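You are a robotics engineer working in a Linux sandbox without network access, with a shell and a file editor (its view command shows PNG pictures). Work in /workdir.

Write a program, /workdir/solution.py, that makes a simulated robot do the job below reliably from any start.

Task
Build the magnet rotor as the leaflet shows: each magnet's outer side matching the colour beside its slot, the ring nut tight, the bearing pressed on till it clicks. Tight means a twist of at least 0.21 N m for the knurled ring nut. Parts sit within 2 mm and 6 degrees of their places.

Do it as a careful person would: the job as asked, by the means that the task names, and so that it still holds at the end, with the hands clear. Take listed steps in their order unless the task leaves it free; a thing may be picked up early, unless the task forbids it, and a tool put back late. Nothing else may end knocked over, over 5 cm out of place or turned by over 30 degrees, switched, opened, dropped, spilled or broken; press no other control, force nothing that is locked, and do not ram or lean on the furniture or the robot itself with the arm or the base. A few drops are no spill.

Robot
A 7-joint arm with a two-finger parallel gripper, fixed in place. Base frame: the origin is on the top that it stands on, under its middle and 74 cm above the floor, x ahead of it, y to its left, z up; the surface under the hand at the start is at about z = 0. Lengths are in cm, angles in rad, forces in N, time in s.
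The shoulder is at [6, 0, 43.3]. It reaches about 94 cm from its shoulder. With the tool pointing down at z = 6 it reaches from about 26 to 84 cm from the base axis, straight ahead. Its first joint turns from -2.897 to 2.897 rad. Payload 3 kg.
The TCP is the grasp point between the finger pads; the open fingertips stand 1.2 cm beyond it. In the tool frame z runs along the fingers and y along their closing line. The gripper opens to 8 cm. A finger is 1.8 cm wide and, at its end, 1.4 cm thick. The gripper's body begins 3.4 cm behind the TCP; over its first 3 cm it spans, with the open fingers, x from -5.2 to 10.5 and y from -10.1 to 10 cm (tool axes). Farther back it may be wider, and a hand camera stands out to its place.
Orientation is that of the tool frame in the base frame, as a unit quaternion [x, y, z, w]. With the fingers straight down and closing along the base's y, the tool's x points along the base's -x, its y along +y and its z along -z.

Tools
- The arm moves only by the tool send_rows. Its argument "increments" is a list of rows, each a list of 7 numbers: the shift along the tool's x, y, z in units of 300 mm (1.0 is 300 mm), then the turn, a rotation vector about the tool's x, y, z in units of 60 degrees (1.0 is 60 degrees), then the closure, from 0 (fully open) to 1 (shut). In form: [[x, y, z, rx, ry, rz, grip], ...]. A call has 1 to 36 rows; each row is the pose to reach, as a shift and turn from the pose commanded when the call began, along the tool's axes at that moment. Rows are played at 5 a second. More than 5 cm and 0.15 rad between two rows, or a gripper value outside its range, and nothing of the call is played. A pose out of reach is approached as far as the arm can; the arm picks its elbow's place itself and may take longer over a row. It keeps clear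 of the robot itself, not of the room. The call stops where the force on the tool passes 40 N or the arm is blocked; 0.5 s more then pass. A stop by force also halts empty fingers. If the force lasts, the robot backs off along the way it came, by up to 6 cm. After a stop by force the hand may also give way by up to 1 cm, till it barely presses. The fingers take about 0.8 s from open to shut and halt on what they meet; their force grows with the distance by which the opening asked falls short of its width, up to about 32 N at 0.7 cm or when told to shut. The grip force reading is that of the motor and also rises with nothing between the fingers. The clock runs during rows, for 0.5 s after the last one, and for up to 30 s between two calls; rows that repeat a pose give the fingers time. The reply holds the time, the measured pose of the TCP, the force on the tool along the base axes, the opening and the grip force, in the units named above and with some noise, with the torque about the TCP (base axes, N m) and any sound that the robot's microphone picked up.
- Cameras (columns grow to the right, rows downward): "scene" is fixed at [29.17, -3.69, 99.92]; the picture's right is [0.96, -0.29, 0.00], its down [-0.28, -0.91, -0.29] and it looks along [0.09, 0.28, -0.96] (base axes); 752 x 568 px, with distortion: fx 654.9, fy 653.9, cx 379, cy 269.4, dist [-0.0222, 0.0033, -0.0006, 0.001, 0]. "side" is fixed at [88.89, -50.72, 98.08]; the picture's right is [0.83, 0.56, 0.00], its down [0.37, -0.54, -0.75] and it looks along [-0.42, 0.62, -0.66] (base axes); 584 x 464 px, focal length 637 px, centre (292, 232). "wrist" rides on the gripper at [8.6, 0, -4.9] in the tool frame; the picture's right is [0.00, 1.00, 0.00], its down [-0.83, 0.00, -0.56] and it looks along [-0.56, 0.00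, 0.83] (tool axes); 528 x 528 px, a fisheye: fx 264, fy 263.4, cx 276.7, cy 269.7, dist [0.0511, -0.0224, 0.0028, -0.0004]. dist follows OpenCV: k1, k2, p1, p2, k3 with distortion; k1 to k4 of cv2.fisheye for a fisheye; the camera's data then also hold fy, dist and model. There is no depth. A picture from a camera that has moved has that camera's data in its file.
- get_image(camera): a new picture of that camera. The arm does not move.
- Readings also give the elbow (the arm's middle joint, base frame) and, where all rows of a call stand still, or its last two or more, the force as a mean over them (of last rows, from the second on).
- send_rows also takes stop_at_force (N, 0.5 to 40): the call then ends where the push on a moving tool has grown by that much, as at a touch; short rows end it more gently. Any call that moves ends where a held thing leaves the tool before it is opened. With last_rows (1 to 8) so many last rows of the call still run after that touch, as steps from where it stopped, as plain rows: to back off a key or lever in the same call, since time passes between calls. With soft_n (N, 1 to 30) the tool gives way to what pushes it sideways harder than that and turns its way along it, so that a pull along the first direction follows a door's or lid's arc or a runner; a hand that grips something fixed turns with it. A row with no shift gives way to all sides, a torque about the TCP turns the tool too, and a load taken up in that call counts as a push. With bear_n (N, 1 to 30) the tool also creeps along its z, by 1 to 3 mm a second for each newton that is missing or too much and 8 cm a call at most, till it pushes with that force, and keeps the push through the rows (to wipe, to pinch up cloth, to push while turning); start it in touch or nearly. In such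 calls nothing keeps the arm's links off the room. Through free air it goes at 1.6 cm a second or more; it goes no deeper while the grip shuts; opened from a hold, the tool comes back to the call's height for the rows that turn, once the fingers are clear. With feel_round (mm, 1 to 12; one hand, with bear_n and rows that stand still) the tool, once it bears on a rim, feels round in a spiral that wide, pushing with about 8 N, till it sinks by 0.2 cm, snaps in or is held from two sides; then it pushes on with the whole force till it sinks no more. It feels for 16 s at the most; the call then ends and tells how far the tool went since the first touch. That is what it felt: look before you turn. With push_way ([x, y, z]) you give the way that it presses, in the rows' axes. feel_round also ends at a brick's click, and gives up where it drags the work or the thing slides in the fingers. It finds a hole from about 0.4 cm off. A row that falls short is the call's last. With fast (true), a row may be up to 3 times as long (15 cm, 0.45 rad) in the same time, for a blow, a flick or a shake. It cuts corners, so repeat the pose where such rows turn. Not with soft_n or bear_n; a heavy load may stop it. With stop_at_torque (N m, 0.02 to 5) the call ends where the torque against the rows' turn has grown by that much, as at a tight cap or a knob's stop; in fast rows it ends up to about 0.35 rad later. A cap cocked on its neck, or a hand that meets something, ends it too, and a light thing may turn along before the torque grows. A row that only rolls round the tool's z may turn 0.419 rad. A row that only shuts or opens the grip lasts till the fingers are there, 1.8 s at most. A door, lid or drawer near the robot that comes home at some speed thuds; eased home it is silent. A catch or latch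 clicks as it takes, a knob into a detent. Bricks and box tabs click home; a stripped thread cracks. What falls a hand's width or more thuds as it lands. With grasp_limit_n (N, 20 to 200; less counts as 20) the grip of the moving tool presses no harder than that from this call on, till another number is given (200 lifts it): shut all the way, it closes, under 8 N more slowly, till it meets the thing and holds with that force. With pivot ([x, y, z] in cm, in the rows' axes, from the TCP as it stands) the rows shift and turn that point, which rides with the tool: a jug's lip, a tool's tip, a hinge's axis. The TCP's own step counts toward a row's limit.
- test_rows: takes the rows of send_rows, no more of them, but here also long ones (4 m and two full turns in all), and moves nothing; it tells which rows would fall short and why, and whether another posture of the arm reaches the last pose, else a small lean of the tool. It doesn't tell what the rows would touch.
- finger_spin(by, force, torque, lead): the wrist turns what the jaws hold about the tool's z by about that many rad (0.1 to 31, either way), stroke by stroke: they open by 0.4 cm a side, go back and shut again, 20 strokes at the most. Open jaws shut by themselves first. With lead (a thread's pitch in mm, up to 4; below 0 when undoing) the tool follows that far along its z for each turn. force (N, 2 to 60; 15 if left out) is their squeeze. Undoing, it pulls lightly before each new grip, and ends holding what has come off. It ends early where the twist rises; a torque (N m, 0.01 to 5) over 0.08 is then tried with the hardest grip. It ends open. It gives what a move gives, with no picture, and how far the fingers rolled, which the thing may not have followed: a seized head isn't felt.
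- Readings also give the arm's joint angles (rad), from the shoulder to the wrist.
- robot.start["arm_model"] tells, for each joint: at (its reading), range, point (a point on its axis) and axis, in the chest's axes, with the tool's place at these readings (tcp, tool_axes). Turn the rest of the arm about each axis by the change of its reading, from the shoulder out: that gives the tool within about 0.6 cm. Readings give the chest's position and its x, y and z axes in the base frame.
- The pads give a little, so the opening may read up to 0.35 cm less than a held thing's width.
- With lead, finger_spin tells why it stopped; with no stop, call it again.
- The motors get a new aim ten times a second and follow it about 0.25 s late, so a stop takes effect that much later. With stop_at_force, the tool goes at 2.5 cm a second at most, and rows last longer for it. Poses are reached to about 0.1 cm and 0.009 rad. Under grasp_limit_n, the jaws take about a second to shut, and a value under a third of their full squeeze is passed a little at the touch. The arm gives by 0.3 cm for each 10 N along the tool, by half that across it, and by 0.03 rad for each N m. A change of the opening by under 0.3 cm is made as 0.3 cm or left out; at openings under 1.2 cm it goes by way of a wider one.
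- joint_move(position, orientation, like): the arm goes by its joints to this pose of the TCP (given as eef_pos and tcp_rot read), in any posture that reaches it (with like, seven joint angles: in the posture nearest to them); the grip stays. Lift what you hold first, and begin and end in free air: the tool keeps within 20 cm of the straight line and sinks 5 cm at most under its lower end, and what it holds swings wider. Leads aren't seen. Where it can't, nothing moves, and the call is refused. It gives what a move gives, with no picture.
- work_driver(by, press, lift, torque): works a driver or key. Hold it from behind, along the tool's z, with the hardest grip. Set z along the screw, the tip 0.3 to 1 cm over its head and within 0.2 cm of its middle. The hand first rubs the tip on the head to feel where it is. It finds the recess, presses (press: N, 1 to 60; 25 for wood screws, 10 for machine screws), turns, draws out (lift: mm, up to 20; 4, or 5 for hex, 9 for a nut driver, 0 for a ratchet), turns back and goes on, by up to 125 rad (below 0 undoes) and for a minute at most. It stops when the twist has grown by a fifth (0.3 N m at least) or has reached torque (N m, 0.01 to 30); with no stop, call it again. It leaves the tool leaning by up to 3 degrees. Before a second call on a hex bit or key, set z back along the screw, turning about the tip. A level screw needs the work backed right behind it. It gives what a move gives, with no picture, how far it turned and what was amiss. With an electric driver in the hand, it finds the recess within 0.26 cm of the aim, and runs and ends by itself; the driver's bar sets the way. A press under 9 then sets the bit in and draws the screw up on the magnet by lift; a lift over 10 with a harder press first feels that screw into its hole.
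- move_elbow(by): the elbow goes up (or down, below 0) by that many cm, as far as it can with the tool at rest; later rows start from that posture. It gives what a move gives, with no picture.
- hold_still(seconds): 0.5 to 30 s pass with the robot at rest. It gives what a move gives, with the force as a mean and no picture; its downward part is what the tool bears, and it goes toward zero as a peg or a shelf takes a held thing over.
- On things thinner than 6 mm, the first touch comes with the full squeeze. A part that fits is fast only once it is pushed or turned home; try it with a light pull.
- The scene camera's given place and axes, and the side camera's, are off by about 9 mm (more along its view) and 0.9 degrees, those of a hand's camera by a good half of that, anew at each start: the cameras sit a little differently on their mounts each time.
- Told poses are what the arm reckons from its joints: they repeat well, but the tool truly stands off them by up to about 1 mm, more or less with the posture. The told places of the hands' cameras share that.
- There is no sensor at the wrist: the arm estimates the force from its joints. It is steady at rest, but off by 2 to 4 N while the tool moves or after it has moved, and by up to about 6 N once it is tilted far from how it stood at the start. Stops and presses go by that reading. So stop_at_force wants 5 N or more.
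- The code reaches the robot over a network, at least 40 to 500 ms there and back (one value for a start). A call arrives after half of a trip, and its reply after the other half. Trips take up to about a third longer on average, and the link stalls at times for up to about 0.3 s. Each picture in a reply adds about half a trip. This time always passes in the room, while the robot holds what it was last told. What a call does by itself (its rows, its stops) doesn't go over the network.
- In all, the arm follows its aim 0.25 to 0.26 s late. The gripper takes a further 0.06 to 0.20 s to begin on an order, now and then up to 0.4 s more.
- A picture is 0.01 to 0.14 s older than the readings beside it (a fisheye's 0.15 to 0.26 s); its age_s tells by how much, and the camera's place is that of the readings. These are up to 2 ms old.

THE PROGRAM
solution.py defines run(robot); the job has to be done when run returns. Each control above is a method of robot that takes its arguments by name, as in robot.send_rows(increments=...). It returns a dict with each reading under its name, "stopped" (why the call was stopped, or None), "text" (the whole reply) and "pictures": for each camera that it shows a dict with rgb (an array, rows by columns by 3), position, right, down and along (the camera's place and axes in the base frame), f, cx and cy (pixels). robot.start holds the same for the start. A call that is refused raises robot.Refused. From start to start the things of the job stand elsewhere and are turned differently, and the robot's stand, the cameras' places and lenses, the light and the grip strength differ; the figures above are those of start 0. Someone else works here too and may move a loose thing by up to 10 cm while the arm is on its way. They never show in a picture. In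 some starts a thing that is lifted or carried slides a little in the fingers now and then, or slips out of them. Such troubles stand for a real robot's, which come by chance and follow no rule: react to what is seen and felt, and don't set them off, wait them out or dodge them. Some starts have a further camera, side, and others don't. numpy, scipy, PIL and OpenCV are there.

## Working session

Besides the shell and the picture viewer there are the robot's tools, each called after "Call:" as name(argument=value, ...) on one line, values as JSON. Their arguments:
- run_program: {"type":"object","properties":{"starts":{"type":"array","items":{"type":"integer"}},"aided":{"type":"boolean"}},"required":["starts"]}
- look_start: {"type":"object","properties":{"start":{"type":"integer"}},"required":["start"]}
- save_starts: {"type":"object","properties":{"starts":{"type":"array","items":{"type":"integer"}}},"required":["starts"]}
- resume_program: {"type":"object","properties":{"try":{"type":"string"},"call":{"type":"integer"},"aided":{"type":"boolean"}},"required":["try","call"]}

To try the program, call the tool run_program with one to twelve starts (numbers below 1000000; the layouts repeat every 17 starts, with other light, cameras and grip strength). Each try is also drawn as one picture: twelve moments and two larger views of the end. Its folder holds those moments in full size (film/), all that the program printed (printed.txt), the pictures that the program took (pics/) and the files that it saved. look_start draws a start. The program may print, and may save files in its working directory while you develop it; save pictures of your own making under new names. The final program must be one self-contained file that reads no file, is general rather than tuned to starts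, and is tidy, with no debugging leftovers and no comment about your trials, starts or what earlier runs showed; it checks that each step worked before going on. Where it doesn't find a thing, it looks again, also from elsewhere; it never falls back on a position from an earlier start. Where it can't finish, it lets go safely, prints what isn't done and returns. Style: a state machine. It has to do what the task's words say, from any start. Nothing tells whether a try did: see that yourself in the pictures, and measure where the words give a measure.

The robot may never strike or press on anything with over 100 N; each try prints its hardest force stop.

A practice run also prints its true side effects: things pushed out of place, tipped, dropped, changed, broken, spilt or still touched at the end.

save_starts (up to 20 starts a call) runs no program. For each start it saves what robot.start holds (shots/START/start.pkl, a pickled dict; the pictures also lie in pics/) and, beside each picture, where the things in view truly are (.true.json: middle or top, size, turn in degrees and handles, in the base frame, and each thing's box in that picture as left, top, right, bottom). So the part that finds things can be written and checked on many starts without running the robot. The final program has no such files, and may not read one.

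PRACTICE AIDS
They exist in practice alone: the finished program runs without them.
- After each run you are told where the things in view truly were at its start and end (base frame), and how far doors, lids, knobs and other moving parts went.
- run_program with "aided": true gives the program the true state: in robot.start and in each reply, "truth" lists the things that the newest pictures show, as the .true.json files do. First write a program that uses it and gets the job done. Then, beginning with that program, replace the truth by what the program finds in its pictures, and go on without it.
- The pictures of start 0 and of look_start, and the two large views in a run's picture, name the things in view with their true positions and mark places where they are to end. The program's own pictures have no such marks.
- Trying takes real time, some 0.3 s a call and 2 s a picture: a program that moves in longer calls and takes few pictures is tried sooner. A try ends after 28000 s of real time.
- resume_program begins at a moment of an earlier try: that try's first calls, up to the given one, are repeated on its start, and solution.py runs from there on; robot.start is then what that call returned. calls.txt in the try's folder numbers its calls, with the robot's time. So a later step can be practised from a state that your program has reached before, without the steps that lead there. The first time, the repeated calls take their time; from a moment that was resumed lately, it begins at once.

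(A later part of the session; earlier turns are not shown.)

Call:
run_program(starts=[132,133,134,135,136,137,138,139,140,141,142,143], aided=false)

```text
start 132: the program ran to its end; ended at 650 s after 338 calls; force stops 0; side effects: none; picture: runs/039_start132/film.png
truly, at the start (base frame, cm): rotor shaft middle [30.7, 35.0, 5.5], turned 57.0 degrees; balancing plate middle [22.9, 25.9, 0.4], turned 70.0 degrees; slotted rotor core middle [35.1, 23.8, 1.5], turned 32.0 degrees; rotor magnet middle [55.0, 31.0, 1.9], turned 0.0 degrees; rotor magnet middle [58.2, 31.0, 1.9], turned -180.0 degrees; rotor magnet middle [61.4, 31.0, 1.9], turned -180.0 degrees; rotor magnet middle [64.6, 31.0, 1.9], turned 0.0 degrees; rotor magnet middle [67.8, 31.0, 1.9], turned -180.0 degrees; rotor magnet middle [71.0, 31.0, 1.9], turned 0.0 degrees; knurled ring nut middle [44.7, 24.7, 0.6], turned 147.0 degrees; rotor bearing middle [68.6, 42.9, 0.4], turned -72.0 degrees
truly, at the end (base frame, cm): rotor shaft middle [40.0, 34.0, 6.7], turned 178.0 degrees; balancing plate middle [40.0, 34.0, 8.6], turned 40.0 degrees; slotted rotor core middle [40.0, 34.0, 6.7], turned 60.0 degrees; rotor magnet middle [38.9, 35.8, 6.7], turned -59.0 degrees; rotor magnet middle [41.0, 32.2, 6.7], turned -60.0 degrees; rotor magnet middle [37.9, 34.0, 6.7], turned -179.0 degrees; rotor magnet middle [39.0, 32.2, 6.7], turned 60.0 degrees; rotor magnet middle [42.1, 34.0, 6.7], turned -180.0 degrees; rotor magnet middle [41.0, 35.8, 6.7], turned 60.0 degrees; knurled ring nut middle [40.0, 34.0, 9.6], turned 116.0 degrees; rotor bearing middle [40.0, 34.0, 11.0], turned -71.0 degrees; leaflet middle [32.0, 61.4, 13.3], turned 11.0 degrees
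The rotor is built.

start 133: the program ran to its end; ended at 977 s after 495 calls; force stops 0; side effects: none; picture: runs/039_start133/film.png
truly, at the start (base frame, cm): rotor shaft middle [34.0, 39.0, 5.5], turned 118.0 degrees; balancing plate middle [18.1, 23.6, 0.4], turned -55.0 degrees; slotted rotor core middle [48.7, 41.2, 1.5], turned 89.0 degrees; rotor magnet middle [55.0, 31.0, 1.9], turned 0.0 degrees; rotor magnet middle [58.2, 31.0, 1.9], turned -180.0 degrees; rotor magnet middle [61.4, 31.0, 1.9], turned -180.0 degrees; rotor magnet middle [64.6, 31.0, 1.9], turned 0.0 degrees; rotor magnet middle [67.8, 31.0, 1.9], turned -180.0 degrees; rotor magnet middle [71.0, 31.0, 1.9], turned 0.0 degrees; knurled ring nut middle [58.3, 43.2, 0.6], turned 172.0 degrees; rotor bearing middle [72.4, 37.6, 0.4], turned 34.0 degrees
truly, at the end (base frame, cm): rotor shaft middle [40.0, 34.0, 6.7], turned 179.0 degrees; balancing plate middle [40.0, 34.0, 8.6], turned -85.0 degrees; slotted rotor core middle [40.0, 34.0, 6.7], turned 58.0 degrees; rotor magnet middle [41.0, 32.2, 6.7], turned -62.0 degrees; rotor magnet middle [37.9, 34.1, 6.7], turned 178.0 degrees; rotor magnet middle [42.1, 33.9, 6.7], turned 178.0 degrees; rotor magnet middle [38.9, 32.2, 6.7], turned 58.0 degrees; rotor magnet middle [39.0, 35.8, 6.7], turned -62.0 degrees; rotor magnet middle [41.1, 35.8, 6.7], turned 58.0 degrees; knurled ring nut middle [40.0, 34.0, 9.6], turned 169.0 degrees; rotor bearing middle [40.0, 34.0, 11.0], turned 34.0 degrees; leaflet middle [47.5, 62.2, 13.3], turned -16.0 degrees
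carry: the arm was stopped: stopped in row 4: the held thing left the tool; the commanded pose is now the measured one
carry: the arm was stopped: the held thing left the tool; the commanded pose is now the measured one
The rotor is built.

start 134: the program ran to its end; ended at 770 s after 401 calls; force stops 0; side effects: none; picture: runs/039_start134/film.png
truly, at the start (base frame, cm): rotor shaft middle [35.3, 37.8, 6.1], turned -41.0 degrees; balancing plate middle [14.9, 24.6, 0.4], turned -114.0 degrees; slotted rotor core middle [46.8, 29.1, 1.5], turned -82.0 degrees; rotor magnet middle [52.3, 46.7, 1.9], turned 45.0 degrees; rotor magnet middle [54.6, 48.9, 1.9], turned -135.0 degrees; rotor magnet middle [56.9, 51.2, 1.9], turned -135.0 degrees; rotor magnet middle [59.1, 53.5, 1.9], turned 45.0 degrees; rotor magnet middle [61.4, 55.7, 1.9], turned -135.0 degrees; rotor magnet middle [63.6, 58.0, 1.9], turned 45.0 degrees; knurled ring nut middle [34.7, 47.7, 0.6], turned 81.0 degrees; rotor bearing middle [51.3, 54.0, 0.4], turned 179.0 degrees; leaflet middle [27.3, 66.5, 13.3], turned 30.0 degrees
truly, at the end (base frame, cm): rotor shaft middle [39.6, 38.2, 6.7], turned 42.0 degrees; balancing plate middle [39.6, 38.2, 8.6], turned -129.0 degrees; slotted rotor core middle [39.6, 38.2, 6.7], turned -16.0 degrees; rotor magnet middle [40.1, 36.1, 6.7], turned 104.0 degrees; rotor magnet middle [38.0, 36.7, 6.7], turned -136.0 degrees; rotor magnet middle [41.1, 39.7, 6.7], turned -136.0 degrees; rotor magnet middle [39.0, 40.2, 6.7], turned 104.0 degrees; rotor magnet middle [37.5, 38.8, 6.7], turned -16.0 degrees; rotor magnet middle [41.6, 37.6, 6.7], turned -16.0 degrees; knurled ring nut middle [39.6, 38.2, 9.6], turned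 65.0 degrees; rotor bearing middle [39.6, 38.2, 11.0], turned 67.0 degrees; leaflet middle [27.3, 66.5, 13.3], turned 30.0 degrees
carry: the arm was stopped: the held thing left the tool; the commanded pose is now the measured one
The rotor is built.

start 135: the program ran to its end; ended at 794 s after 396 calls; force stops 0; side effects: none; picture: runs/039_start135/film.png
truly, at the start (base frame, cm): rotor shaft middle [21.5, 25.4, 6.3], turned 4.0 degrees; balancing plate middle [20.3, 25.1, 0.4], turned -35.0 degrees; slotted rotor core middle [39.7, 33.0, 1.5], turned 107.0 degrees; rotor magnet middle [50.0, 21.0, 1.9], turned 0.0 degrees; rotor magnet middle [53.2, 21.0, 1.9], turned -180.0 degrees; rotor magnet middle [56.4, 21.0, 1.9], turned -180.0 degrees; rotor magnet middle [59.6, 21.0, 1.9], turned 0.0 degrees; rotor magnet middle [62.8, 21.0, 1.9], turned -180.0 degrees; rotor magnet middle [66.0, 21.0, 1.9], turned 0.0 degrees; knurled ring nut middle [56.0, 35.3, 0.6], turned 106.0 degrees; rotor bearing middle [50.3, 34.6, 0.4], turned -126.0 degrees; leaflet middle [39.3, 55.3, 13.3], turned 8.0 degrees
truly, at the end (base frame, cm): rotor shaft middle [35.0, 24.0, 6.7], turned 1.0 degrees; balancing plate middle [35.0, 24.0, 8.6], turned -91.0 degrees; slotted rotor core middle [35.0, 24.0, 6.7], turned 124.0 degrees; rotor magnet middle [36.1, 22.3, 6.7], turned 123.0 degrees; rotor magnet middle [33.8, 25.8, 6.7], turned 123.0 degrees; rotor magnet middle [34.0, 22.2, 6.7], turned -116.0 degrees; rotor magnet middle [37.1, 24.1, 6.7], turned 3.0 degrees; rotor magnet middle [35.9, 25.9, 6.7], turned -117.0 degrees; rotor magnet middle [32.9, 23.9, 6.7], turned 3.0 degrees; knurled ring nut middle [35.0, 24.0, 9.6], turned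 109.0 degrees; rotor bearing middle [35.0, 24.0, 11.0], turned -125.0 degrees; leaflet middle [39.3, 55.3, 13.3], turned 8.0 degrees
The rotor is built.

start 136: the program ran to its end; ended at 723 s after 382 calls; force stops 0; side effects: none; picture: runs/039_start136/film.png
truly, at the start (base frame, cm): rotor shaft middle [25.7, 21.5, 5.5], turned 20.0 degrees; balancing plate middle [20.1, 30.5, 0.4], turned 9.0 degrees; slotted rotor core middle [5.1, 39.0, 1.5], turned -148.0 degrees; rotor magnet middle [55.0, 26.0, 1.9], turned 0.0 degrees; rotor magnet middle [58.2, 26.0, 1.9], turned -180.0 degrees; rotor magnet middle [61.4, 26.0, 1.9], turned -180.0 degrees; rotor magnet middle [64.6, 26.0, 1.9], turned 0.0 degrees; rotor magnet middle [67.8, 26.0, 1.9], turned -180.0 degrees; rotor magnet middle [71.0, 26.0, 1.9], turned 0.0 degrees; knurled ring nut middle [57.0, 36.6, 0.6], turned -40.0 degrees; rotor bearing middle [63.5, 39.0, 0.4], turned -22.0 degrees; leaflet middle [33.7, 59.5, 13.3], turned -8.0 degrees
truly, at the end (base frame, cm): rotor shaft middle [40.0, 29.0, 6.7], turned -2.0 degrees; balancing plate middle [40.0, 29.0, 8.6], turned -54.0 degrees; slotted rotor core middle [40.0, 29.0, 6.7], turned 176.0 degrees; rotor magnet middle [39.0, 30.9, 6.7], turned -64.0 degrees; rotor magnet middle [40.9, 27.1, 6.7], turned -64.0 degrees; rotor magnet middle [37.9, 29.2, 6.7], turned 176.0 degrees; rotor magnet middle [38.8, 27.3, 6.7], turned 57.0 degrees; rotor magnet middle [42.1, 28.9, 6.7], turned 176.0 degrees; rotor magnet middle [41.2, 30.8, 6.7], turned 56.0 degrees; knurled ring nut middle [40.0, 29.0, 9.6], turned -45.0 degrees; rotor bearing middle [40.0, 29.0, 11.0], turned -22.0 degrees; leaflet middle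 [33.7, 59.5, 13.3], turned -8.0 degrees
The rotor is built.

start 137: the program ran to its end; ended at 802 s after 409 calls; force stops 0; side effects: none; picture: runs/039_start137/film.png
truly, at the start (base frame, cm): rotor shaft middle [30.4, -12.0, 5.5], turned -73.0 degrees; balancing plate middle [30.2, 0.0, 0.4], turned 58.0 degrees; slotted rotor core middle [26.6, -22.0, 1.5], turned -85.0 degrees; rotor magnet middle [21.0, -50.0, 1.9], turned -90.0 degrees; rotor magnet middle [21.0, -53.2, 1.9], turned 90.0 degrees; rotor magnet middle [21.0, -56.4, 1.9], turned 90.0 degrees; rotor magnet middle [21.0, -59.6, 1.9], turned -90.0 degrees; rotor magnet middle [21.0, -62.8, 1.9], turned 90.0 degrees; rotor magnet middle [21.0, -66.0, 1.9], turned -90.0 degrees; knurled ring nut middle [22.5, -40.7, 0.6], turned 147.0 degrees; rotor bearing middle [38.9, -58.8, 0.4], turned 3.0 degrees; leaflet middle [55.8, -36.9, 13.3], turned -84.0 degrees
truly, at the end (base frame, cm): rotor shaft middle [24.0, -35.0, 6.7], turned -91.0 degrees; balancing plate middle [24.0, -35.0, 8.6], turned -2.0 degrees; slotted rotor core middle [24.0, -35.0, 6.7], turned -98.0 degrees; rotor magnet middle [26.0, -34.2, 6.7], turned 22.0 degrees; rotor magnet middle [22.0, -35.8, 6.7], turned 22.0 degrees; rotor magnet middle [25.7, -36.3, 6.7], turned 142.0 degrees; rotor magnet middle [23.7, -37.1, 6.7], turned -98.0 degrees; rotor magnet middle [22.4, -33.7, 6.7], turned 142.0 degrees; rotor magnet middle [24.3, -32.9, 6.7], turned -97.0 degrees; knurled ring nut middle [24.0, -35.0, 9.6], turned 143.0 degrees; rotor bearing middle [24.0, -35.0, 11.0], turned 6.0 degrees; leaflet middle [55.8, -36.9, 13.3], turned -84.0 degrees
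carry: the arm was stopped: the held thing left the tool; the commanded pose is now the measured one
The rotor is built.

start 138: the program ran to its end; ended at 1315 s after 556 calls; force stops 0; side effects: none; picture: runs/039_start138/film.png
truly, at the start (base frame, cm): rotor shaft middle [22.2, 31.3, 5.5], turned -141.0 degrees; balancing plate middle [9.6, 37.1, 0.4], turned 99.0 degrees; slotted rotor core middle [55.8, 20.9, 1.5], turned 26.0 degrees; rotor magnet middle [55.0, 31.0, 1.9], turned 0.0 degrees; rotor magnet middle [58.2, 31.0, 1.9], turned -180.0 degrees; rotor magnet middle [61.4, 31.0, 1.9], turned -180.0 degrees; rotor magnet middle [64.6, 31.0, 1.9], turned 0.0 degrees; rotor magnet middle [67.8, 31.0, 1.9], turned -180.0 degrees; rotor magnet middle [71.0, 31.0, 1.9], turned 0.0 degrees; knurled ring nut middle [56.9, 41.2, 0.6], turned -167.0 degrees; rotor bearing middle [63.2, 42.8, 0.4], turned -151.0 degrees; leaflet middle [49.5, 59.8, 13.3], turned 3.0 degrees
truly, at the end (base frame, cm): rotor shaft middle [40.0, 34.0, 6.7], turned -178.0 degrees; balancing plate middle [40.0, 34.0, 8.6], turned 42.0 degrees; slotted rotor core middle [40.0, 34.0, 6.7], turned 63.0 degrees; rotor magnet middle [38.9, 35.8, 6.7], turned -57.0 degrees; rotor magnet middle [41.1, 32.3, 6.7], turned -57.0 degrees; rotor magnet middle [37.9, 34.0, 6.7], turned -177.0 degrees; rotor magnet middle [39.1, 32.2, 6.7], turned 63.0 degrees; rotor magnet middle [42.1, 34.1, 6.7], turned -177.0 degrees; rotor magnet middle [40.9, 35.9, 6.7], turned 63.0 degrees; knurled ring nut middle [40.0, 34.0, 9.6], turned -163.0 degrees; rotor bearing middle [40.0, 34.0, 11.0], turned -129.0 degrees; leaflet middle [49.5, 59.8, 13.3], turned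 3.0 degrees
mount: the shaft does not go on
grasp: the arm was stopped: stopped in row 4: the held thing left the tool; the commanded pose is now the measured one
carry: the arm was stopped: stopped in row 4: the held thing left the tool; the commanded pose is now the measured one
mount: the bearing does not go on
mount: the bearing does not go on
carry: the bearing is not in the fingers as it was taken
The rotor is built.

start 139: the program ran to its end; ended at 694 s after 331 calls; force stops 0; side effects: none; picture: runs/039_start139/film.png
truly, at the start (base frame, cm): rotor shaft middle [20.9, 32.6, 5.5], turned 102.0 degrees; balancing plate middle [33.3, 8.1, 0.4], turned 128.0 degrees; slotted rotor core middle [58.0, 14.7, 1.5], turned -69.0 degrees; rotor magnet middle [65.0, 21.0, 1.9], turned 0.0 degrees; rotor magnet middle [68.2, 21.0, 1.9], turned -180.0 degrees; rotor magnet middle [71.4, 21.0, 1.9], turned -180.0 degrees; rotor magnet middle [74.6, 21.0, 1.9], turned 0.0 degrees; rotor magnet middle [77.8, 21.0, 1.9], turned -180.0 degrees; rotor magnet middle [81.0, 21.0, 1.9], turned 0.0 degrees; knurled ring nut middle [60.7, 38.1, 0.6], turned 93.0 degrees; rotor bearing middle [71.8, 28.7, 0.4], turned 67.0 degrees; leaflet middle [55.2, 56.1, 13.3], turned 5.0 degrees
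truly, at the end (base frame, cm): rotor shaft middle [50.0, 24.0, 6.7], turned 178.0 degrees; balancing plate middle [50.0, 24.0, 8.6], turned 130.0 degrees; slotted rotor core middle [50.0, 24.0, 6.7], turned -60.0 degrees; rotor magnet middle [51.1, 22.2, 6.7], turned -60.0 degrees; rotor magnet middle [49.0, 25.8, 6.7], turned -60.0 degrees; rotor magnet middle [52.1, 24.0, 6.7], turned -180.0 degrees; rotor magnet middle [49.0, 22.2, 6.7], turned 60.0 degrees; rotor magnet middle [47.9, 24.0, 6.7], turned -180.0 degrees; rotor magnet middle [51.0, 25.8, 6.7], turned 60.0 degrees; knurled ring nut middle [50.0, 24.0, 9.6], turned 63.0 degrees; rotor bearing middle [50.0, 24.0, 11.0], turned 68.0 degrees; leaflet middle [55.2, 56.1, 13.3], turned 5.0 degrees
The rotor is built.

start 140: the program ran to its end; ended at 942 s after 487 calls; force stops 0; side effects: none; picture: runs/039_start140/film.png
truly, at the start (base frame, cm): rotor shaft middle [40.5, 19.5, 5.5], turned -150.0 degrees; balancing plate middle [10.2, 34.6, 0.4], turned -1.0 degrees; slotted rotor core middle [57.3, 42.7, 1.5], turned -81.0 degrees; rotor magnet middle [55.0, 31.0, 1.9], turned 0.0 degrees; rotor magnet middle [58.2, 31.0, 1.9], turned -180.0 degrees; rotor magnet middle [61.4, 31.0, 1.9], turned -180.0 degrees; rotor magnet middle [64.6, 31.0, 1.9], turned 0.0 degrees; rotor magnet middle [67.8, 31.0, 1.9], turned -180.0 degrees; rotor magnet middle [71.0, 31.0, 1.9], turned 0.0 degrees; knurled ring nut middle [49.3, 37.6, 0.6], turned -30.0 degrees; rotor bearing middle [70.6, 36.5, 0.4], turned -32.0 degrees; leaflet middle [52.0, 57.9, 13.3], turned 1.0 degrees
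truly, at the end (base frame, cm): rotor shaft middle [40.0, 34.0, 6.7], turned -3.0 degrees; balancing plate middle [40.0, 34.0, 8.6], turned -100.0 degrees; slotted rotor core middle [40.0, 34.0, 6.7], turned -123.0 degrees; rotor magnet middle [40.9, 32.1, 6.7], turned 117.0 degrees; rotor magnet middle [39.1, 35.9, 6.7], turned 116.0 degrees; rotor magnet middle [41.1, 35.8, 6.7], turned -123.0 degrees; rotor magnet middle [37.9, 34.1, 6.7], turned -3.0 degrees; rotor magnet middle [38.9, 32.2, 6.7], turned -123.0 degrees; rotor magnet middle [42.1, 33.9, 6.7], turned -3.0 degrees; knurled ring nut middle [40.0, 34.0, 9.6], turned -38.0 degrees; rotor bearing middle [40.0, 34.0, 11.0], turned -36.0 degrees; leaflet middle [52.0, 57.9, 13.3], turned 1.0 degrees
carry: the arm was stopped: stopped in row 5: the held thing left the tool; the commanded pose is now the measured one
approach: the plate is not where it was
carry: the arm was stopped: stopped in row 5: the held thing left the tool; the commanded pose is now the measured one
The rotor is built.

start 141: the program ran to its end; ended at 727 s after 383 calls; force stops 0; side effects: none; picture: runs/039_start141/film.png
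truly, at the start (base frame, cm): rotor shaft middle [44.9, 5.0, 5.5], turned -154.0 degrees; balancing plate middle [57.0, 5.6, 0.4], turned -60.0 degrees; slotted rotor core middle [37.8, 16.0, 1.5], turned 163.0 degrees; rotor magnet middle [60.8, -17.0, 1.9], turned -45.0 degrees; rotor magnet middle [63.1, -19.2, 1.9], turned 135.0 degrees; rotor magnet middle [65.3, -21.5, 1.9], turned 135.0 degrees; rotor magnet middle [67.6, -23.8, 1.9], turned -45.0 degrees; rotor magnet middle [69.9, -26.0, 1.9], turned 135.0 degrees; rotor magnet middle [72.1, -28.3, 1.9], turned -45.0 degrees; knurled ring nut middle [59.6, -10.1, 0.6], turned -131.0 degrees; rotor bearing middle [76.1, -13.1, 0.4], turned -19.0 degrees; leaflet middle [81.4, 6.8, 13.3], turned -49.0 degrees
truly, at the end (base frame, cm): rotor shaft middle [52.3, -4.2, 6.7], turned -48.0 degrees; balancing plate middle [52.4, -4.2, 8.6], turned -137.0 degrees; slotted rotor core middle [52.3, -4.3, 6.7], turned 133.0 degrees; rotor magnet middle [52.9, -2.2, 6.7], turned -107.0 degrees; rotor magnet middle [51.7, -6.3, 6.7], turned -107.0 degrees; rotor magnet middle [53.8, -5.8, 6.7], turned 132.0 degrees; rotor magnet middle [54.4, -3.8, 6.7], turned 13.0 degrees; rotor magnet middle [50.9, -2.7, 6.7], turned 133.0 degrees; rotor magnet middle [50.3, -4.8, 6.7], turned 13.0 degrees; knurled ring nut middle [52.3, -4.2, 9.6], turned 121.0 degrees; rotor bearing middle [52.3, -4.2, 11.0], turned -34.0 degrees; leaflet middle [81.4, 6.8, 13.3], turned -49.0 degrees
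approach: the plate is not where it was
The rotor is built.

start 142: the program ran to its end; ended at 770 s after 398 calls; force stops 0; side effects: none; picture: runs/039_start142/film.png
truly, at the start (base frame, cm): rotor shaft middle [35.9, 43.3, 5.5], turned -173.0 degrees; balancing plate middle [27.5, 33.1, 0.4], turned 134.0 degrees; slotted rotor core middle [29.1, 20.4, 1.5], turned 173.0 degrees; rotor magnet middle [55.0, 31.0, 1.9], turned 0.0 degrees; rotor magnet middle [58.2, 31.0, 1.9], turned -180.0 degrees; rotor magnet middle [61.4, 31.0, 1.9], turned -180.0 degrees; rotor magnet middle [64.6, 31.0, 1.9], turned 0.0 degrees; rotor magnet middle [67.8, 31.0, 1.9], turned -180.0 degrees; rotor magnet middle [71.0, 31.0, 1.9], turned 0.0 degrees; knurled ring nut middle [45.8, 45.3, 0.6], turned -27.0 degrees; rotor bearing middle [59.1, 50.8, 0.4], turned -60.0 degrees; leaflet middle [31.3, 60.9, 13.3], turned 5.0 degrees
truly, at the end (base frame, cm): rotor shaft middle [40.0, 34.0, 6.7], turned 177.0 degrees; balancing plate middle [40.0, 34.0, 8.6], turned 102.0 degrees; slotted rotor core middle [40.0, 34.0, 6.7], turned 178.0 degrees; rotor magnet middle [41.0, 32.1, 6.7], turned -62.0 degrees; rotor magnet middle [39.0, 35.8, 6.7], turned -61.0 degrees; rotor magnet middle [37.9, 34.0, 6.7], turned 178.0 degrees; rotor magnet middle [38.9, 32.2, 6.7], turned 59.0 degrees; rotor magnet middle [42.1, 33.9, 6.7], turned 178.0 degrees; rotor magnet middle [41.1, 35.8, 6.7], turned 58.0 degrees; knurled ring nut middle [40.0, 34.0, 9.6], turned -90.0 degrees; rotor bearing middle [40.0, 34.0, 11.0], turned 60.0 degrees; leaflet middle [31.3, 60.9, 13.3], turned 5.0 degrees
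approach: the bearing is not where it was
The rotor is built.

start 143: the program ran to its end; ended at 745 s after 346 calls; force stops 0; side effects: none; picture: runs/039_start143/film.png
truly, at the start (base frame, cm): rotor shaft middle [31.2, 42.2, 5.5], turned 23.0 degrees; balancing plate middle [17.0, 24.5, 0.4], turned -10.0 degrees; slotted rotor core middle [33.6, 14.0, 1.5], turned 162.0 degrees; rotor magnet middle [45.0, 26.0, 1.9], turned 0.0 degrees; rotor magnet middle [48.2, 26.0, 1.9], turned -180.0 degrees; rotor magnet middle [51.4, 26.0, 1.9], turned -180.0 degrees; rotor magnet middle [54.6, 26.0, 1.9], turned 0.0 degrees; rotor magnet middle [57.8, 26.0, 1.9], turned -180.0 degrees; rotor magnet middle [61.0, 26.0, 1.9], turned 0.0 degrees; knurled ring nut middle [40.8, 36.4, 0.6], turned 113.0 degrees; rotor bearing middle [48.7, 35.3, 0.4], turned 97.0 degrees; leaflet middle [33.1, 59.8, 13.3], turned 4.0 degrees
truly, at the end (base frame, cm): rotor shaft middle [30.0, 29.0, 6.7], turned -4.0 degrees; balancing plate middle [30.0, 29.0, 8.6], turned 49.0 degrees; slotted rotor core middle [30.0, 29.0, 6.7], turned 178.0 degrees; rotor magnet middle [30.9, 27.1, 6.7], turned -62.0 degrees; rotor magnet middle [29.0, 30.9, 6.7], turned -61.0 degrees; rotor magnet middle [27.9, 29.1, 6.7], turned 178.0 degrees; rotor magnet middle [28.9, 27.2, 6.7], turned 57.0 degrees; rotor magnet middle [32.1, 28.9, 6.7], turned 177.0 degrees; rotor magnet middle [31.1, 30.8, 6.7], turned 58.0 degrees; knurled ring nut middle [30.0, 29.0, 9.6], turned 81.0 degrees; rotor bearing middle [30.0, 29.0, 11.0], turned 97.0 degrees; leaflet middle [33.1, 59.8, 13.3], turned 4.0 degrees
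The rotor is built.
```

```bash
cd /workdir && cmp solution.py /tmp/final_039.py && python dev/polar.py 039 /tmp/polar039.png 132,40,34 133,40,34 134,39.6,38.2 135,35,24 136,40,29 137,24,-35 138,40,34 139,50,24 140,40,34 141,52.3,-4.3 142,40,34 143,30,29; for s in $(seq 132 143); do echo -n "$s: "; grep -B1 finger_spin runs/039_start$s/calls.txt | awk '/finger_spin/{printf "#%s %.0fs  ", $1, $2-p} {p=$2}'; echo " slips: $(grep -c 'left the tool' runs/039_start$s/printed.txt)"; done
```

```text
132: #290 64s  #292 62s  #294 36s   slips: 0
133: #444 64s  #446 62s  #448 36s   slips: 2
134: #313 65s  #317 61s  #321 36s   slips: 1
135: #345 64s  #347 62s  #351 36s   slips: 0
136: #331 63s  #334 61s  #336 36s   slips: 0
137: #353 63s  #355 62s  #360 35s   slips: 1
138: #428 64s  #430 62s  #432 37s   slips: 2
139: #279 65s  #281 62s  #286 47s   slips: 0
140: #392 63s  #394 62s  #397 36s   slips: 2
141: #333 62s  #335 61s  #338 36s   slips: 0
142: #312 65s  #314 63s  #316 38s   slips: 0
143: #297 64s  #299 62s  #301 36s   slips: 0
```

View /tmp/polar039.png

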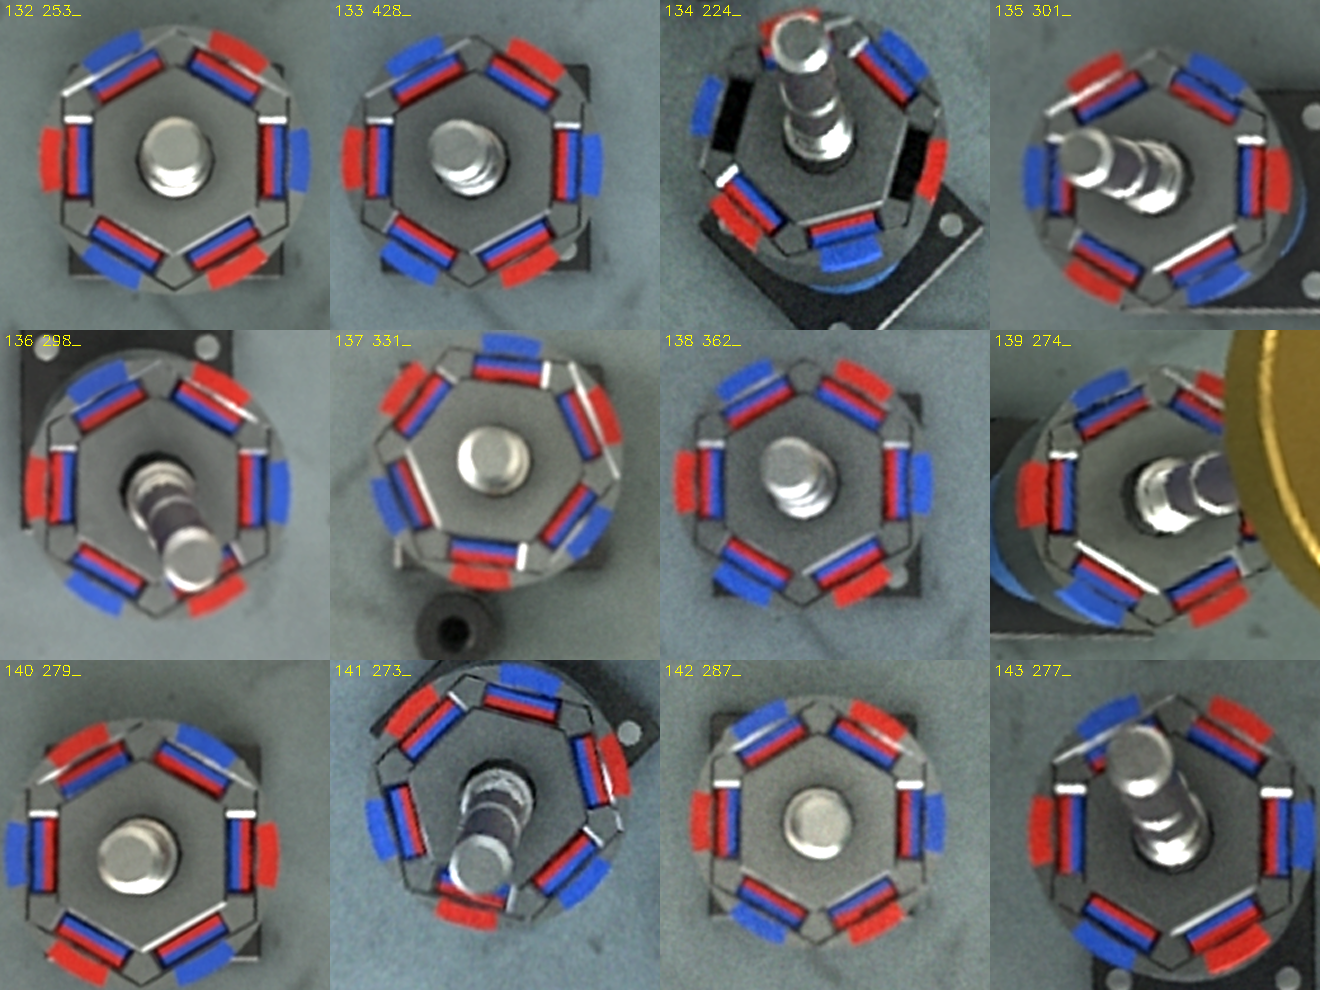

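View /workdir/runs/039_start138/film.png

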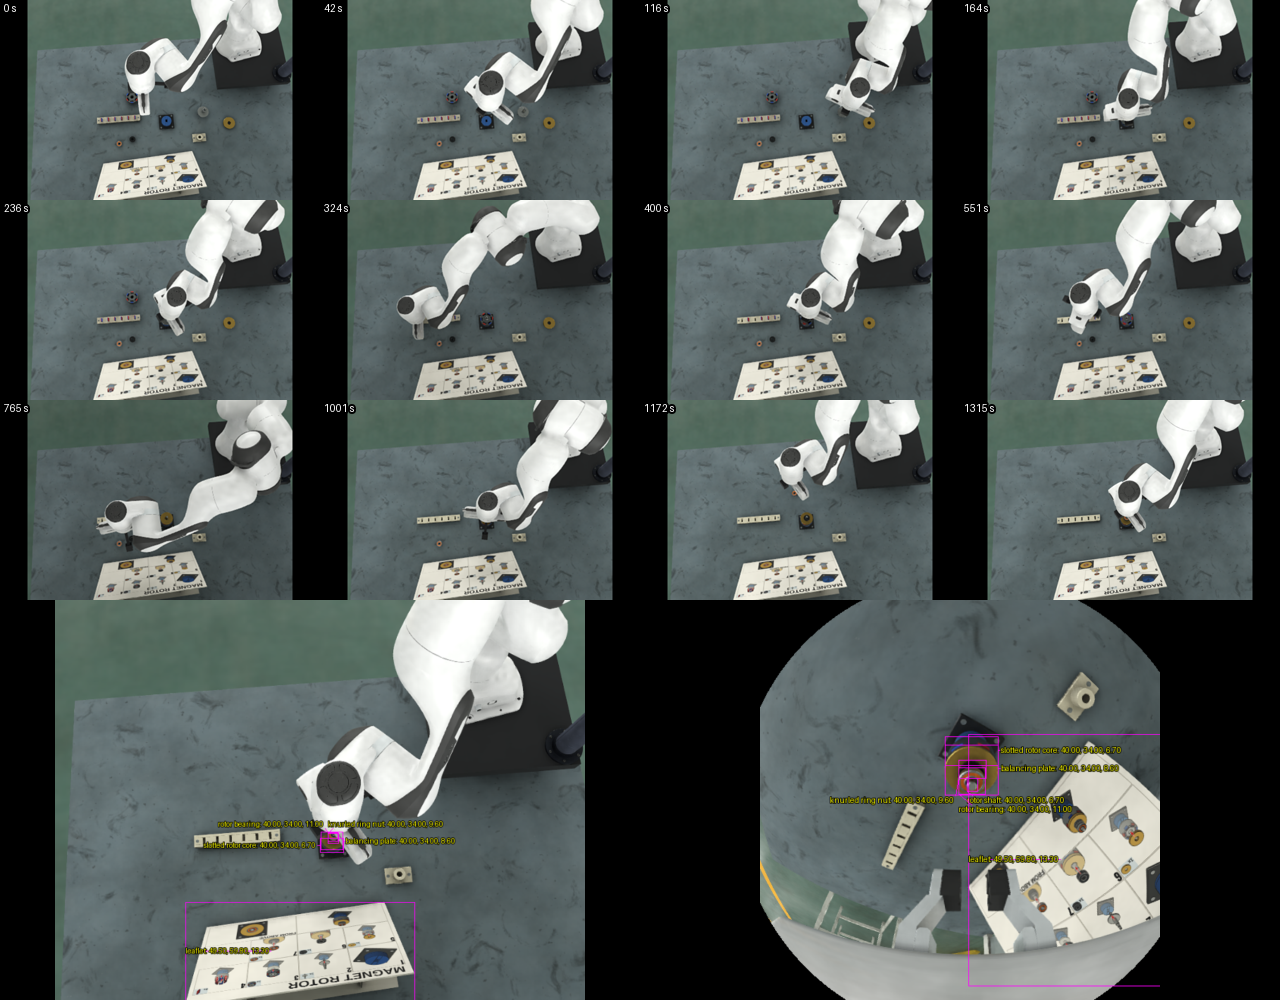

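Call:
run_program(starts=[144,145,146,147,148], aided=false)

```text
start 144: the program ran to its end; ended at 985 s after 543 calls; force stops 0; side effects: none; picture: runs/040_start144/film.png
truly, at the start (base frame, cm): rotor shaft middle [53.5, -4.1, 5.5], turned 153.0 degrees; balancing plate middle [33.9, 22.6, 0.4], turned -63.0 degrees; slotted rotor core middle [33.7, -7.6, 1.5], turned 147.0 degrees; rotor magnet middle [53.7, -24.0, 1.9], turned -45.0 degrees; rotor magnet middle [56.0, -26.3, 1.9], turned 135.0 degrees; rotor magnet middle [58.3, -28.6, 1.9], turned 135.0 degrees; rotor magnet middle [60.5, -30.8, 1.9], turned -45.0 degrees; rotor magnet middle [62.8, -33.1, 1.9], turned 135.0 degrees; rotor magnet middle [65.1, -35.4, 1.9], turned -45.0 degrees; knurled ring nut middle [63.2, -21.2, 0.6], turned -52.0 degrees; rotor bearing middle [72.7, -20.6, 0.4], turned -87.0 degrees
truly, at the end (base frame, cm): rotor shaft middle [45.2, -11.3, 6.7], turned 133.0 degrees; balancing plate middle [45.2, -11.3, 8.6], turned 154.0 degrees; slotted rotor core middle [45.2, -11.4, 6.7], turned -167.0 degrees; rotor magnet middle [44.6, -13.3, 6.7], turned 73.0 degrees; rotor magnet middle [45.8, -9.4, 6.7], turned 73.0 degrees; rotor magnet middle [43.2, -11.8, 6.7], turned -167.0 degrees; rotor magnet middle [46.7, -12.9, 6.7], turned -47.0 degrees; rotor magnet middle [47.3, -10.9, 6.7], turned -167.0 degrees; rotor magnet middle [43.8, -9.8, 6.7], turned -47.0 degrees; knurled ring nut middle [45.2, -11.3, 9.6], turned -70.0 degrees; rotor bearing middle [45.2, -11.3, 11.0], turned -131.0 degrees; leaflet middle [71.0, 8.1, 13.3], turned -52.0 degrees
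carry: the arm was stopped: the held thing left the tool; the commanded pose is now the measured one
carry: the arm was stopped: the held thing left the tool; the commanded pose is now the measured one
carry: the arm was stopped: the held thing left the tool; the commanded pose is now the measured one
The rotor is built.

start 145: the program ran to its end; ended at 845 s after 357 calls; force stops 0; side effects: none; picture: runs/040_start145/film.png
truly, at the start (base frame, cm): rotor shaft middle [21.3, 33.9, 5.5], turned -126.0 degrees; balancing plate middle [9.7, 48.3, 0.4], turned 36.0 degrees; slotted rotor core middle [37.0, 21.9, 1.5], turned 106.0 degrees; rotor magnet middle [55.0, 31.0, 1.9], turned 0.0 degrees; rotor magnet middle [58.2, 31.0, 1.9], turned -180.0 degrees; rotor magnet middle [61.4, 31.0, 1.9], turned -180.0 degrees; rotor magnet middle [64.6, 31.0, 1.9], turned 0.0 degrees; rotor magnet middle [67.8, 31.0, 1.9], turned -180.0 degrees; rotor magnet middle [71.0, 31.0, 1.9], turned 0.0 degrees; knurled ring nut middle [46.8, 33.0, 0.6], turned -59.0 degrees; rotor bearing middle [56.8, 40.4, 0.4], turned 101.0 degrees
truly, at the end (base frame, cm): rotor shaft middle [40.0, 34.0, 6.7], turned 178.0 degrees; balancing plate middle [40.0, 34.0, 8.6], turned 4.0 degrees; slotted rotor core middle [40.0, 34.0, 6.7], turned 118.0 degrees; rotor magnet middle [39.0, 35.8, 6.7], turned 118.0 degrees; rotor magnet middle [41.0, 32.1, 6.7], turned 118.0 degrees; rotor magnet middle [41.1, 35.7, 6.7], turned -122.0 degrees; rotor magnet middle [37.9, 34.1, 6.7], turned -2.0 degrees; rotor magnet middle [38.9, 32.2, 6.7], turned -122.0 degrees; rotor magnet middle [42.1, 33.9, 6.7], turned -2.0 degrees; knurled ring nut middle [40.0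, 34.0, 9.6], turned -61.0 degrees; rotor bearing middle [40.0, 34.0, 11.0], turned 101.0 degrees; leaflet middle [36.2, 66.6, 13.3], turned 1.0 degrees
The rotor is built.

start 146: the program ran to its end; ended at 847 s after 442 calls; force stops 0; side effects: none; picture: runs/040_start146/film.png
truly, at the start (base frame, cm): rotor shaft middle [48.2, -19.6, 5.5], turned -115.0 degrees; balancing plate middle [37.0, 13.4, 0.4], turned 131.0 degrees; slotted rotor core middle [27.8, 6.1, 1.5], turned 20.0 degrees; rotor magnet middle [60.8, -17.0, 1.9], turned -45.0 degrees; rotor magnet middle [63.1, -19.2, 1.9], turned 135.0 degrees; rotor magnet middle [65.3, -21.5, 1.9], turned 135.0 degrees; rotor magnet middle [67.6, -23.8, 1.9], turned -45.0 degrees; rotor magnet middle [69.9, -26.0, 1.9], turned 135.0 degrees; rotor magnet middle [72.1, -28.3, 1.9], turned -45.0 degrees; knurled ring nut middle [65.2, -4.0, 0.6], turned 112.0 degrees; rotor bearing middle [74.0, -4.1, 0.4], turned -90.0 degrees
truly, at the end (base frame, cm): rotor shaft middle [52.3, -4.3, 6.7], turned -47.0 degrees; balancing plate middle [52.3, -4.3, 8.6], turned 86.0 degrees; slotted rotor core middle [52.3, -4.3, 6.7], turned 16.0 degrees; rotor magnet middle [52.9, -2.2, 6.7], turned -104.0 degrees; rotor magnet middle [51.8, -6.3, 6.7], turned -104.0 degrees; rotor magnet middle [53.9, -5.7, 6.7], turned 136.0 degrees; rotor magnet middle [54.4, -3.7, 6.7], turned 15.0 degrees; rotor magnet middle [50.8, -2.8, 6.7], turned 136.0 degrees; rotor magnet middle [50.3, -4.8, 6.7], turned 16.0 degrees; knurled ring nut middle [52.3, -4.3, 9.6], turned 126.0 degrees; rotor bearing middle [52.3, -4.3, 11.0], turned -135.0 degrees; leaflet middle [78.5, 13.1, 13.3], turned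 -51.0 degrees
carry: the arm was stopped: the held thing left the tool; the commanded pose is now the measured one
carry: the arm was stopped: stopped in row 1: the held thing left the tool; the commanded pose is now the measured one
The rotor is built.

start 147: the program ran to its end; ended at 807 s after 415 calls; force stops 0; side effects: none; picture: runs/040_start147/film.png
truly, at the start (base frame, cm): rotor shaft middle [38.5, 36.3, 5.5], turned -135.0 degrees; balancing plate middle [47.6, 20.2, 0.4], turned 75.0 degrees; slotted rotor core middle [32.6, 23.1, 1.5], turned 165.0 degrees; rotor magnet middle [52.3, 39.6, 1.9], turned 45.0 degrees; rotor magnet middle [54.6, 41.9, 1.9], turned -135.0 degrees; rotor magnet middle [56.9, 44.1, 1.9], turned -135.0 degrees; rotor magnet middle [59.1, 46.4, 1.9], turned 45.0 degrees; rotor magnet middle [61.4, 48.6, 1.9], turned -135.0 degrees; rotor magnet middle [63.6, 50.9, 1.9], turned 45.0 degrees; knurled ring nut middle [42.1, 41.1, 0.6], turned -39.0 degrees; rotor bearing middle [55.4, 57.3, 0.4], turned -125.0 degrees; leaflet middle [18.3, 49.7, 13.3], turned 32.0 degrees
truly, at the end (base frame, cm): rotor shaft middle [39.6, 31.1, 6.7], turned -137.0 degrees; balancing plate middle [39.6, 31.1, 8.6], turned 119.0 degrees; slotted rotor core middle [39.6, 31.1, 6.7], turned 166.0 degrees; rotor magnet middle [39.0, 33.1, 6.7], turned -73.0 degrees; rotor magnet middle [40.2, 29.1, 6.7], turned -74.0 degrees; rotor magnet middle [41.7, 30.6, 6.7], turned 166.0 degrees; rotor magnet middle [38.2, 29.5, 6.7], turned 46.0 degrees; rotor magnet middle [37.6, 31.6, 6.7], turned 166.0 degrees; rotor magnet middle [41.1, 32.6, 6.7], turned 46.0 degrees; knurled ring nut middle [39.6, 31.1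, 9.6], turned -27.0 degrees; rotor bearing middle [39.6, 31.1, 11.0], turned -141.0 degrees; leaflet middle [18.3, 49.7, 13.3], turned 32.0 degrees
carry: the arm was stopped: stopped in row 2: the held thing left the tool; the commanded pose is now the measured one
The rotor is built.

start 148: the program ran to its end; ended at 701 s after 349 calls; force stops 0; side effects: none; picture: runs/040_start148/film.png
truly, at the start (base frame, cm): rotor shaft middle [19.1, -41.8, 5.5], turned -52.0 degrees; balancing plate middle [20.2, -29.5, 0.4], turned -166.0 degrees; slotted rotor core middle [24.3, -20.0, 1.5], turned 63.0 degrees; rotor magnet middle [31.0, -55.0, 1.9], turned -90.0 degrees; rotor magnet middle [31.0, -58.2, 1.9], turned 90.0 degrees; rotor magnet middle [31.0, -61.4, 1.9], turned 90.0 degrees; rotor magnet middle [31.0, -64.6, 1.9], turned -90.0 degrees; rotor magnet middle [31.0, -67.8, 1.9], turned 90.0 degrees; rotor magnet middle [31.0, -71.0, 1.9], turned -90.0 degrees; knurled ring nut middle [32.3, -46.6, 0.6], turned -16.0 degrees; rotor bearing middle [39.5, -55.2, 0.4], turned 47.0 degrees
truly, at the end (base frame, cm): rotor shaft middle [34.0, -40.0, 6.7], turned 87.0 degrees; balancing plate middle [34.0, -40.0, 8.6], turned -167.0 degrees; slotted rotor core middle [34.0, -40.0, 6.7], turned 29.0 degrees; rotor magnet middle [32.2, -41.0, 6.7], turned 31.0 degrees; rotor magnet middle [35.8, -38.9, 6.7], turned 30.0 degrees; rotor magnet middle [35.8, -41.1, 6.7], turned 150.0 degrees; rotor magnet middle [34.0, -37.9, 6.7], turned -91.0 degrees; rotor magnet middle [32.2, -38.9, 6.7], turned 150.0 degrees; rotor magnet middle [34.0, -42.1, 6.7], turned -90.0 degrees; knurled ring nut middle [34.0, -40.0, 9.6],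 turned -34.0 degrees; rotor bearing middle [34.0, -40.0, 11.0], turned 46.0 degrees; leaflet middle [60.6, -33.9, 13.3], turned -82.0 degrees
The rotor is built.
```

```bash
cd /workdir && cmp solution.py /tmp/final_039.py && cmp solution.py runs/040_start148/solution.py && python dev/polar.py 040 /tmp/polar040.png 144,45.2,-11.3 145,40,34 146,52.3,-4.3 147,39.6,31.1 148,34,-40; for s in $(seq 144 148); do echo -n "$s: "; grep -B1 finger_spin runs/040_start$s/calls.txt | awk '/finger_spin/{printf "#%s %.0fs  ", $1, $2-p} {p=$2}'; echo " slips: $(grep -c 'left the tool' runs/040_start$s/printed.txt)"; done; cat runs/039_*/printed.txt runs/040_*/printed.txt | cut -c1-60 | sort | uniq -c
```

```text
144: #489 63s  #494 61s  #498 46s   slips: 3
145: #310 64s  #312 62s  #315 47s   slips: 0
146: #391 64s  #393 61s  #395 36s   slips: 2
147: #358 63s  #361 60s  #364 35s   slips: 1
148: #299 64s  #305 62s  #309 61s   slips: 0
     17 The rotor is built.
      1 approach: the bearing is not where it was
      2 approach: the plate is not where it was
      1 carry: the arm was stopped: stopped in row 1: the held thing
      1 carry: the arm was stopped: stopped in row 2: the held thing
      2 carry: the arm was stopped: stopped in row 4: the held thing
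      2 carry: the arm was stopped: stopped in row 5: the held thing
      7 carry: the arm was stopped: the held thing left the tool; th
      1 carry: the bearing is not in the fingers as it was taken
      1 grasp: the arm was stopped: stopped in row 4: the held thing
      2 mount: the bearing does not go on
      1 mount: the shaft does not go on
```

View /tmp/polar040.png

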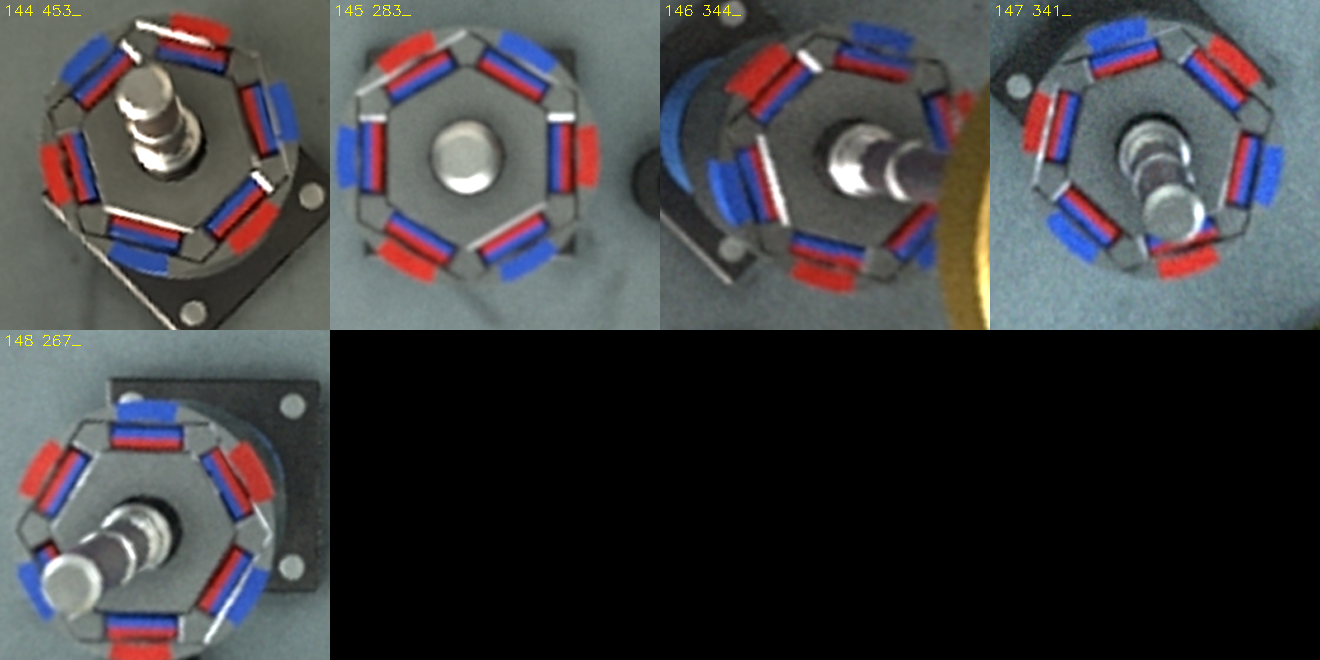

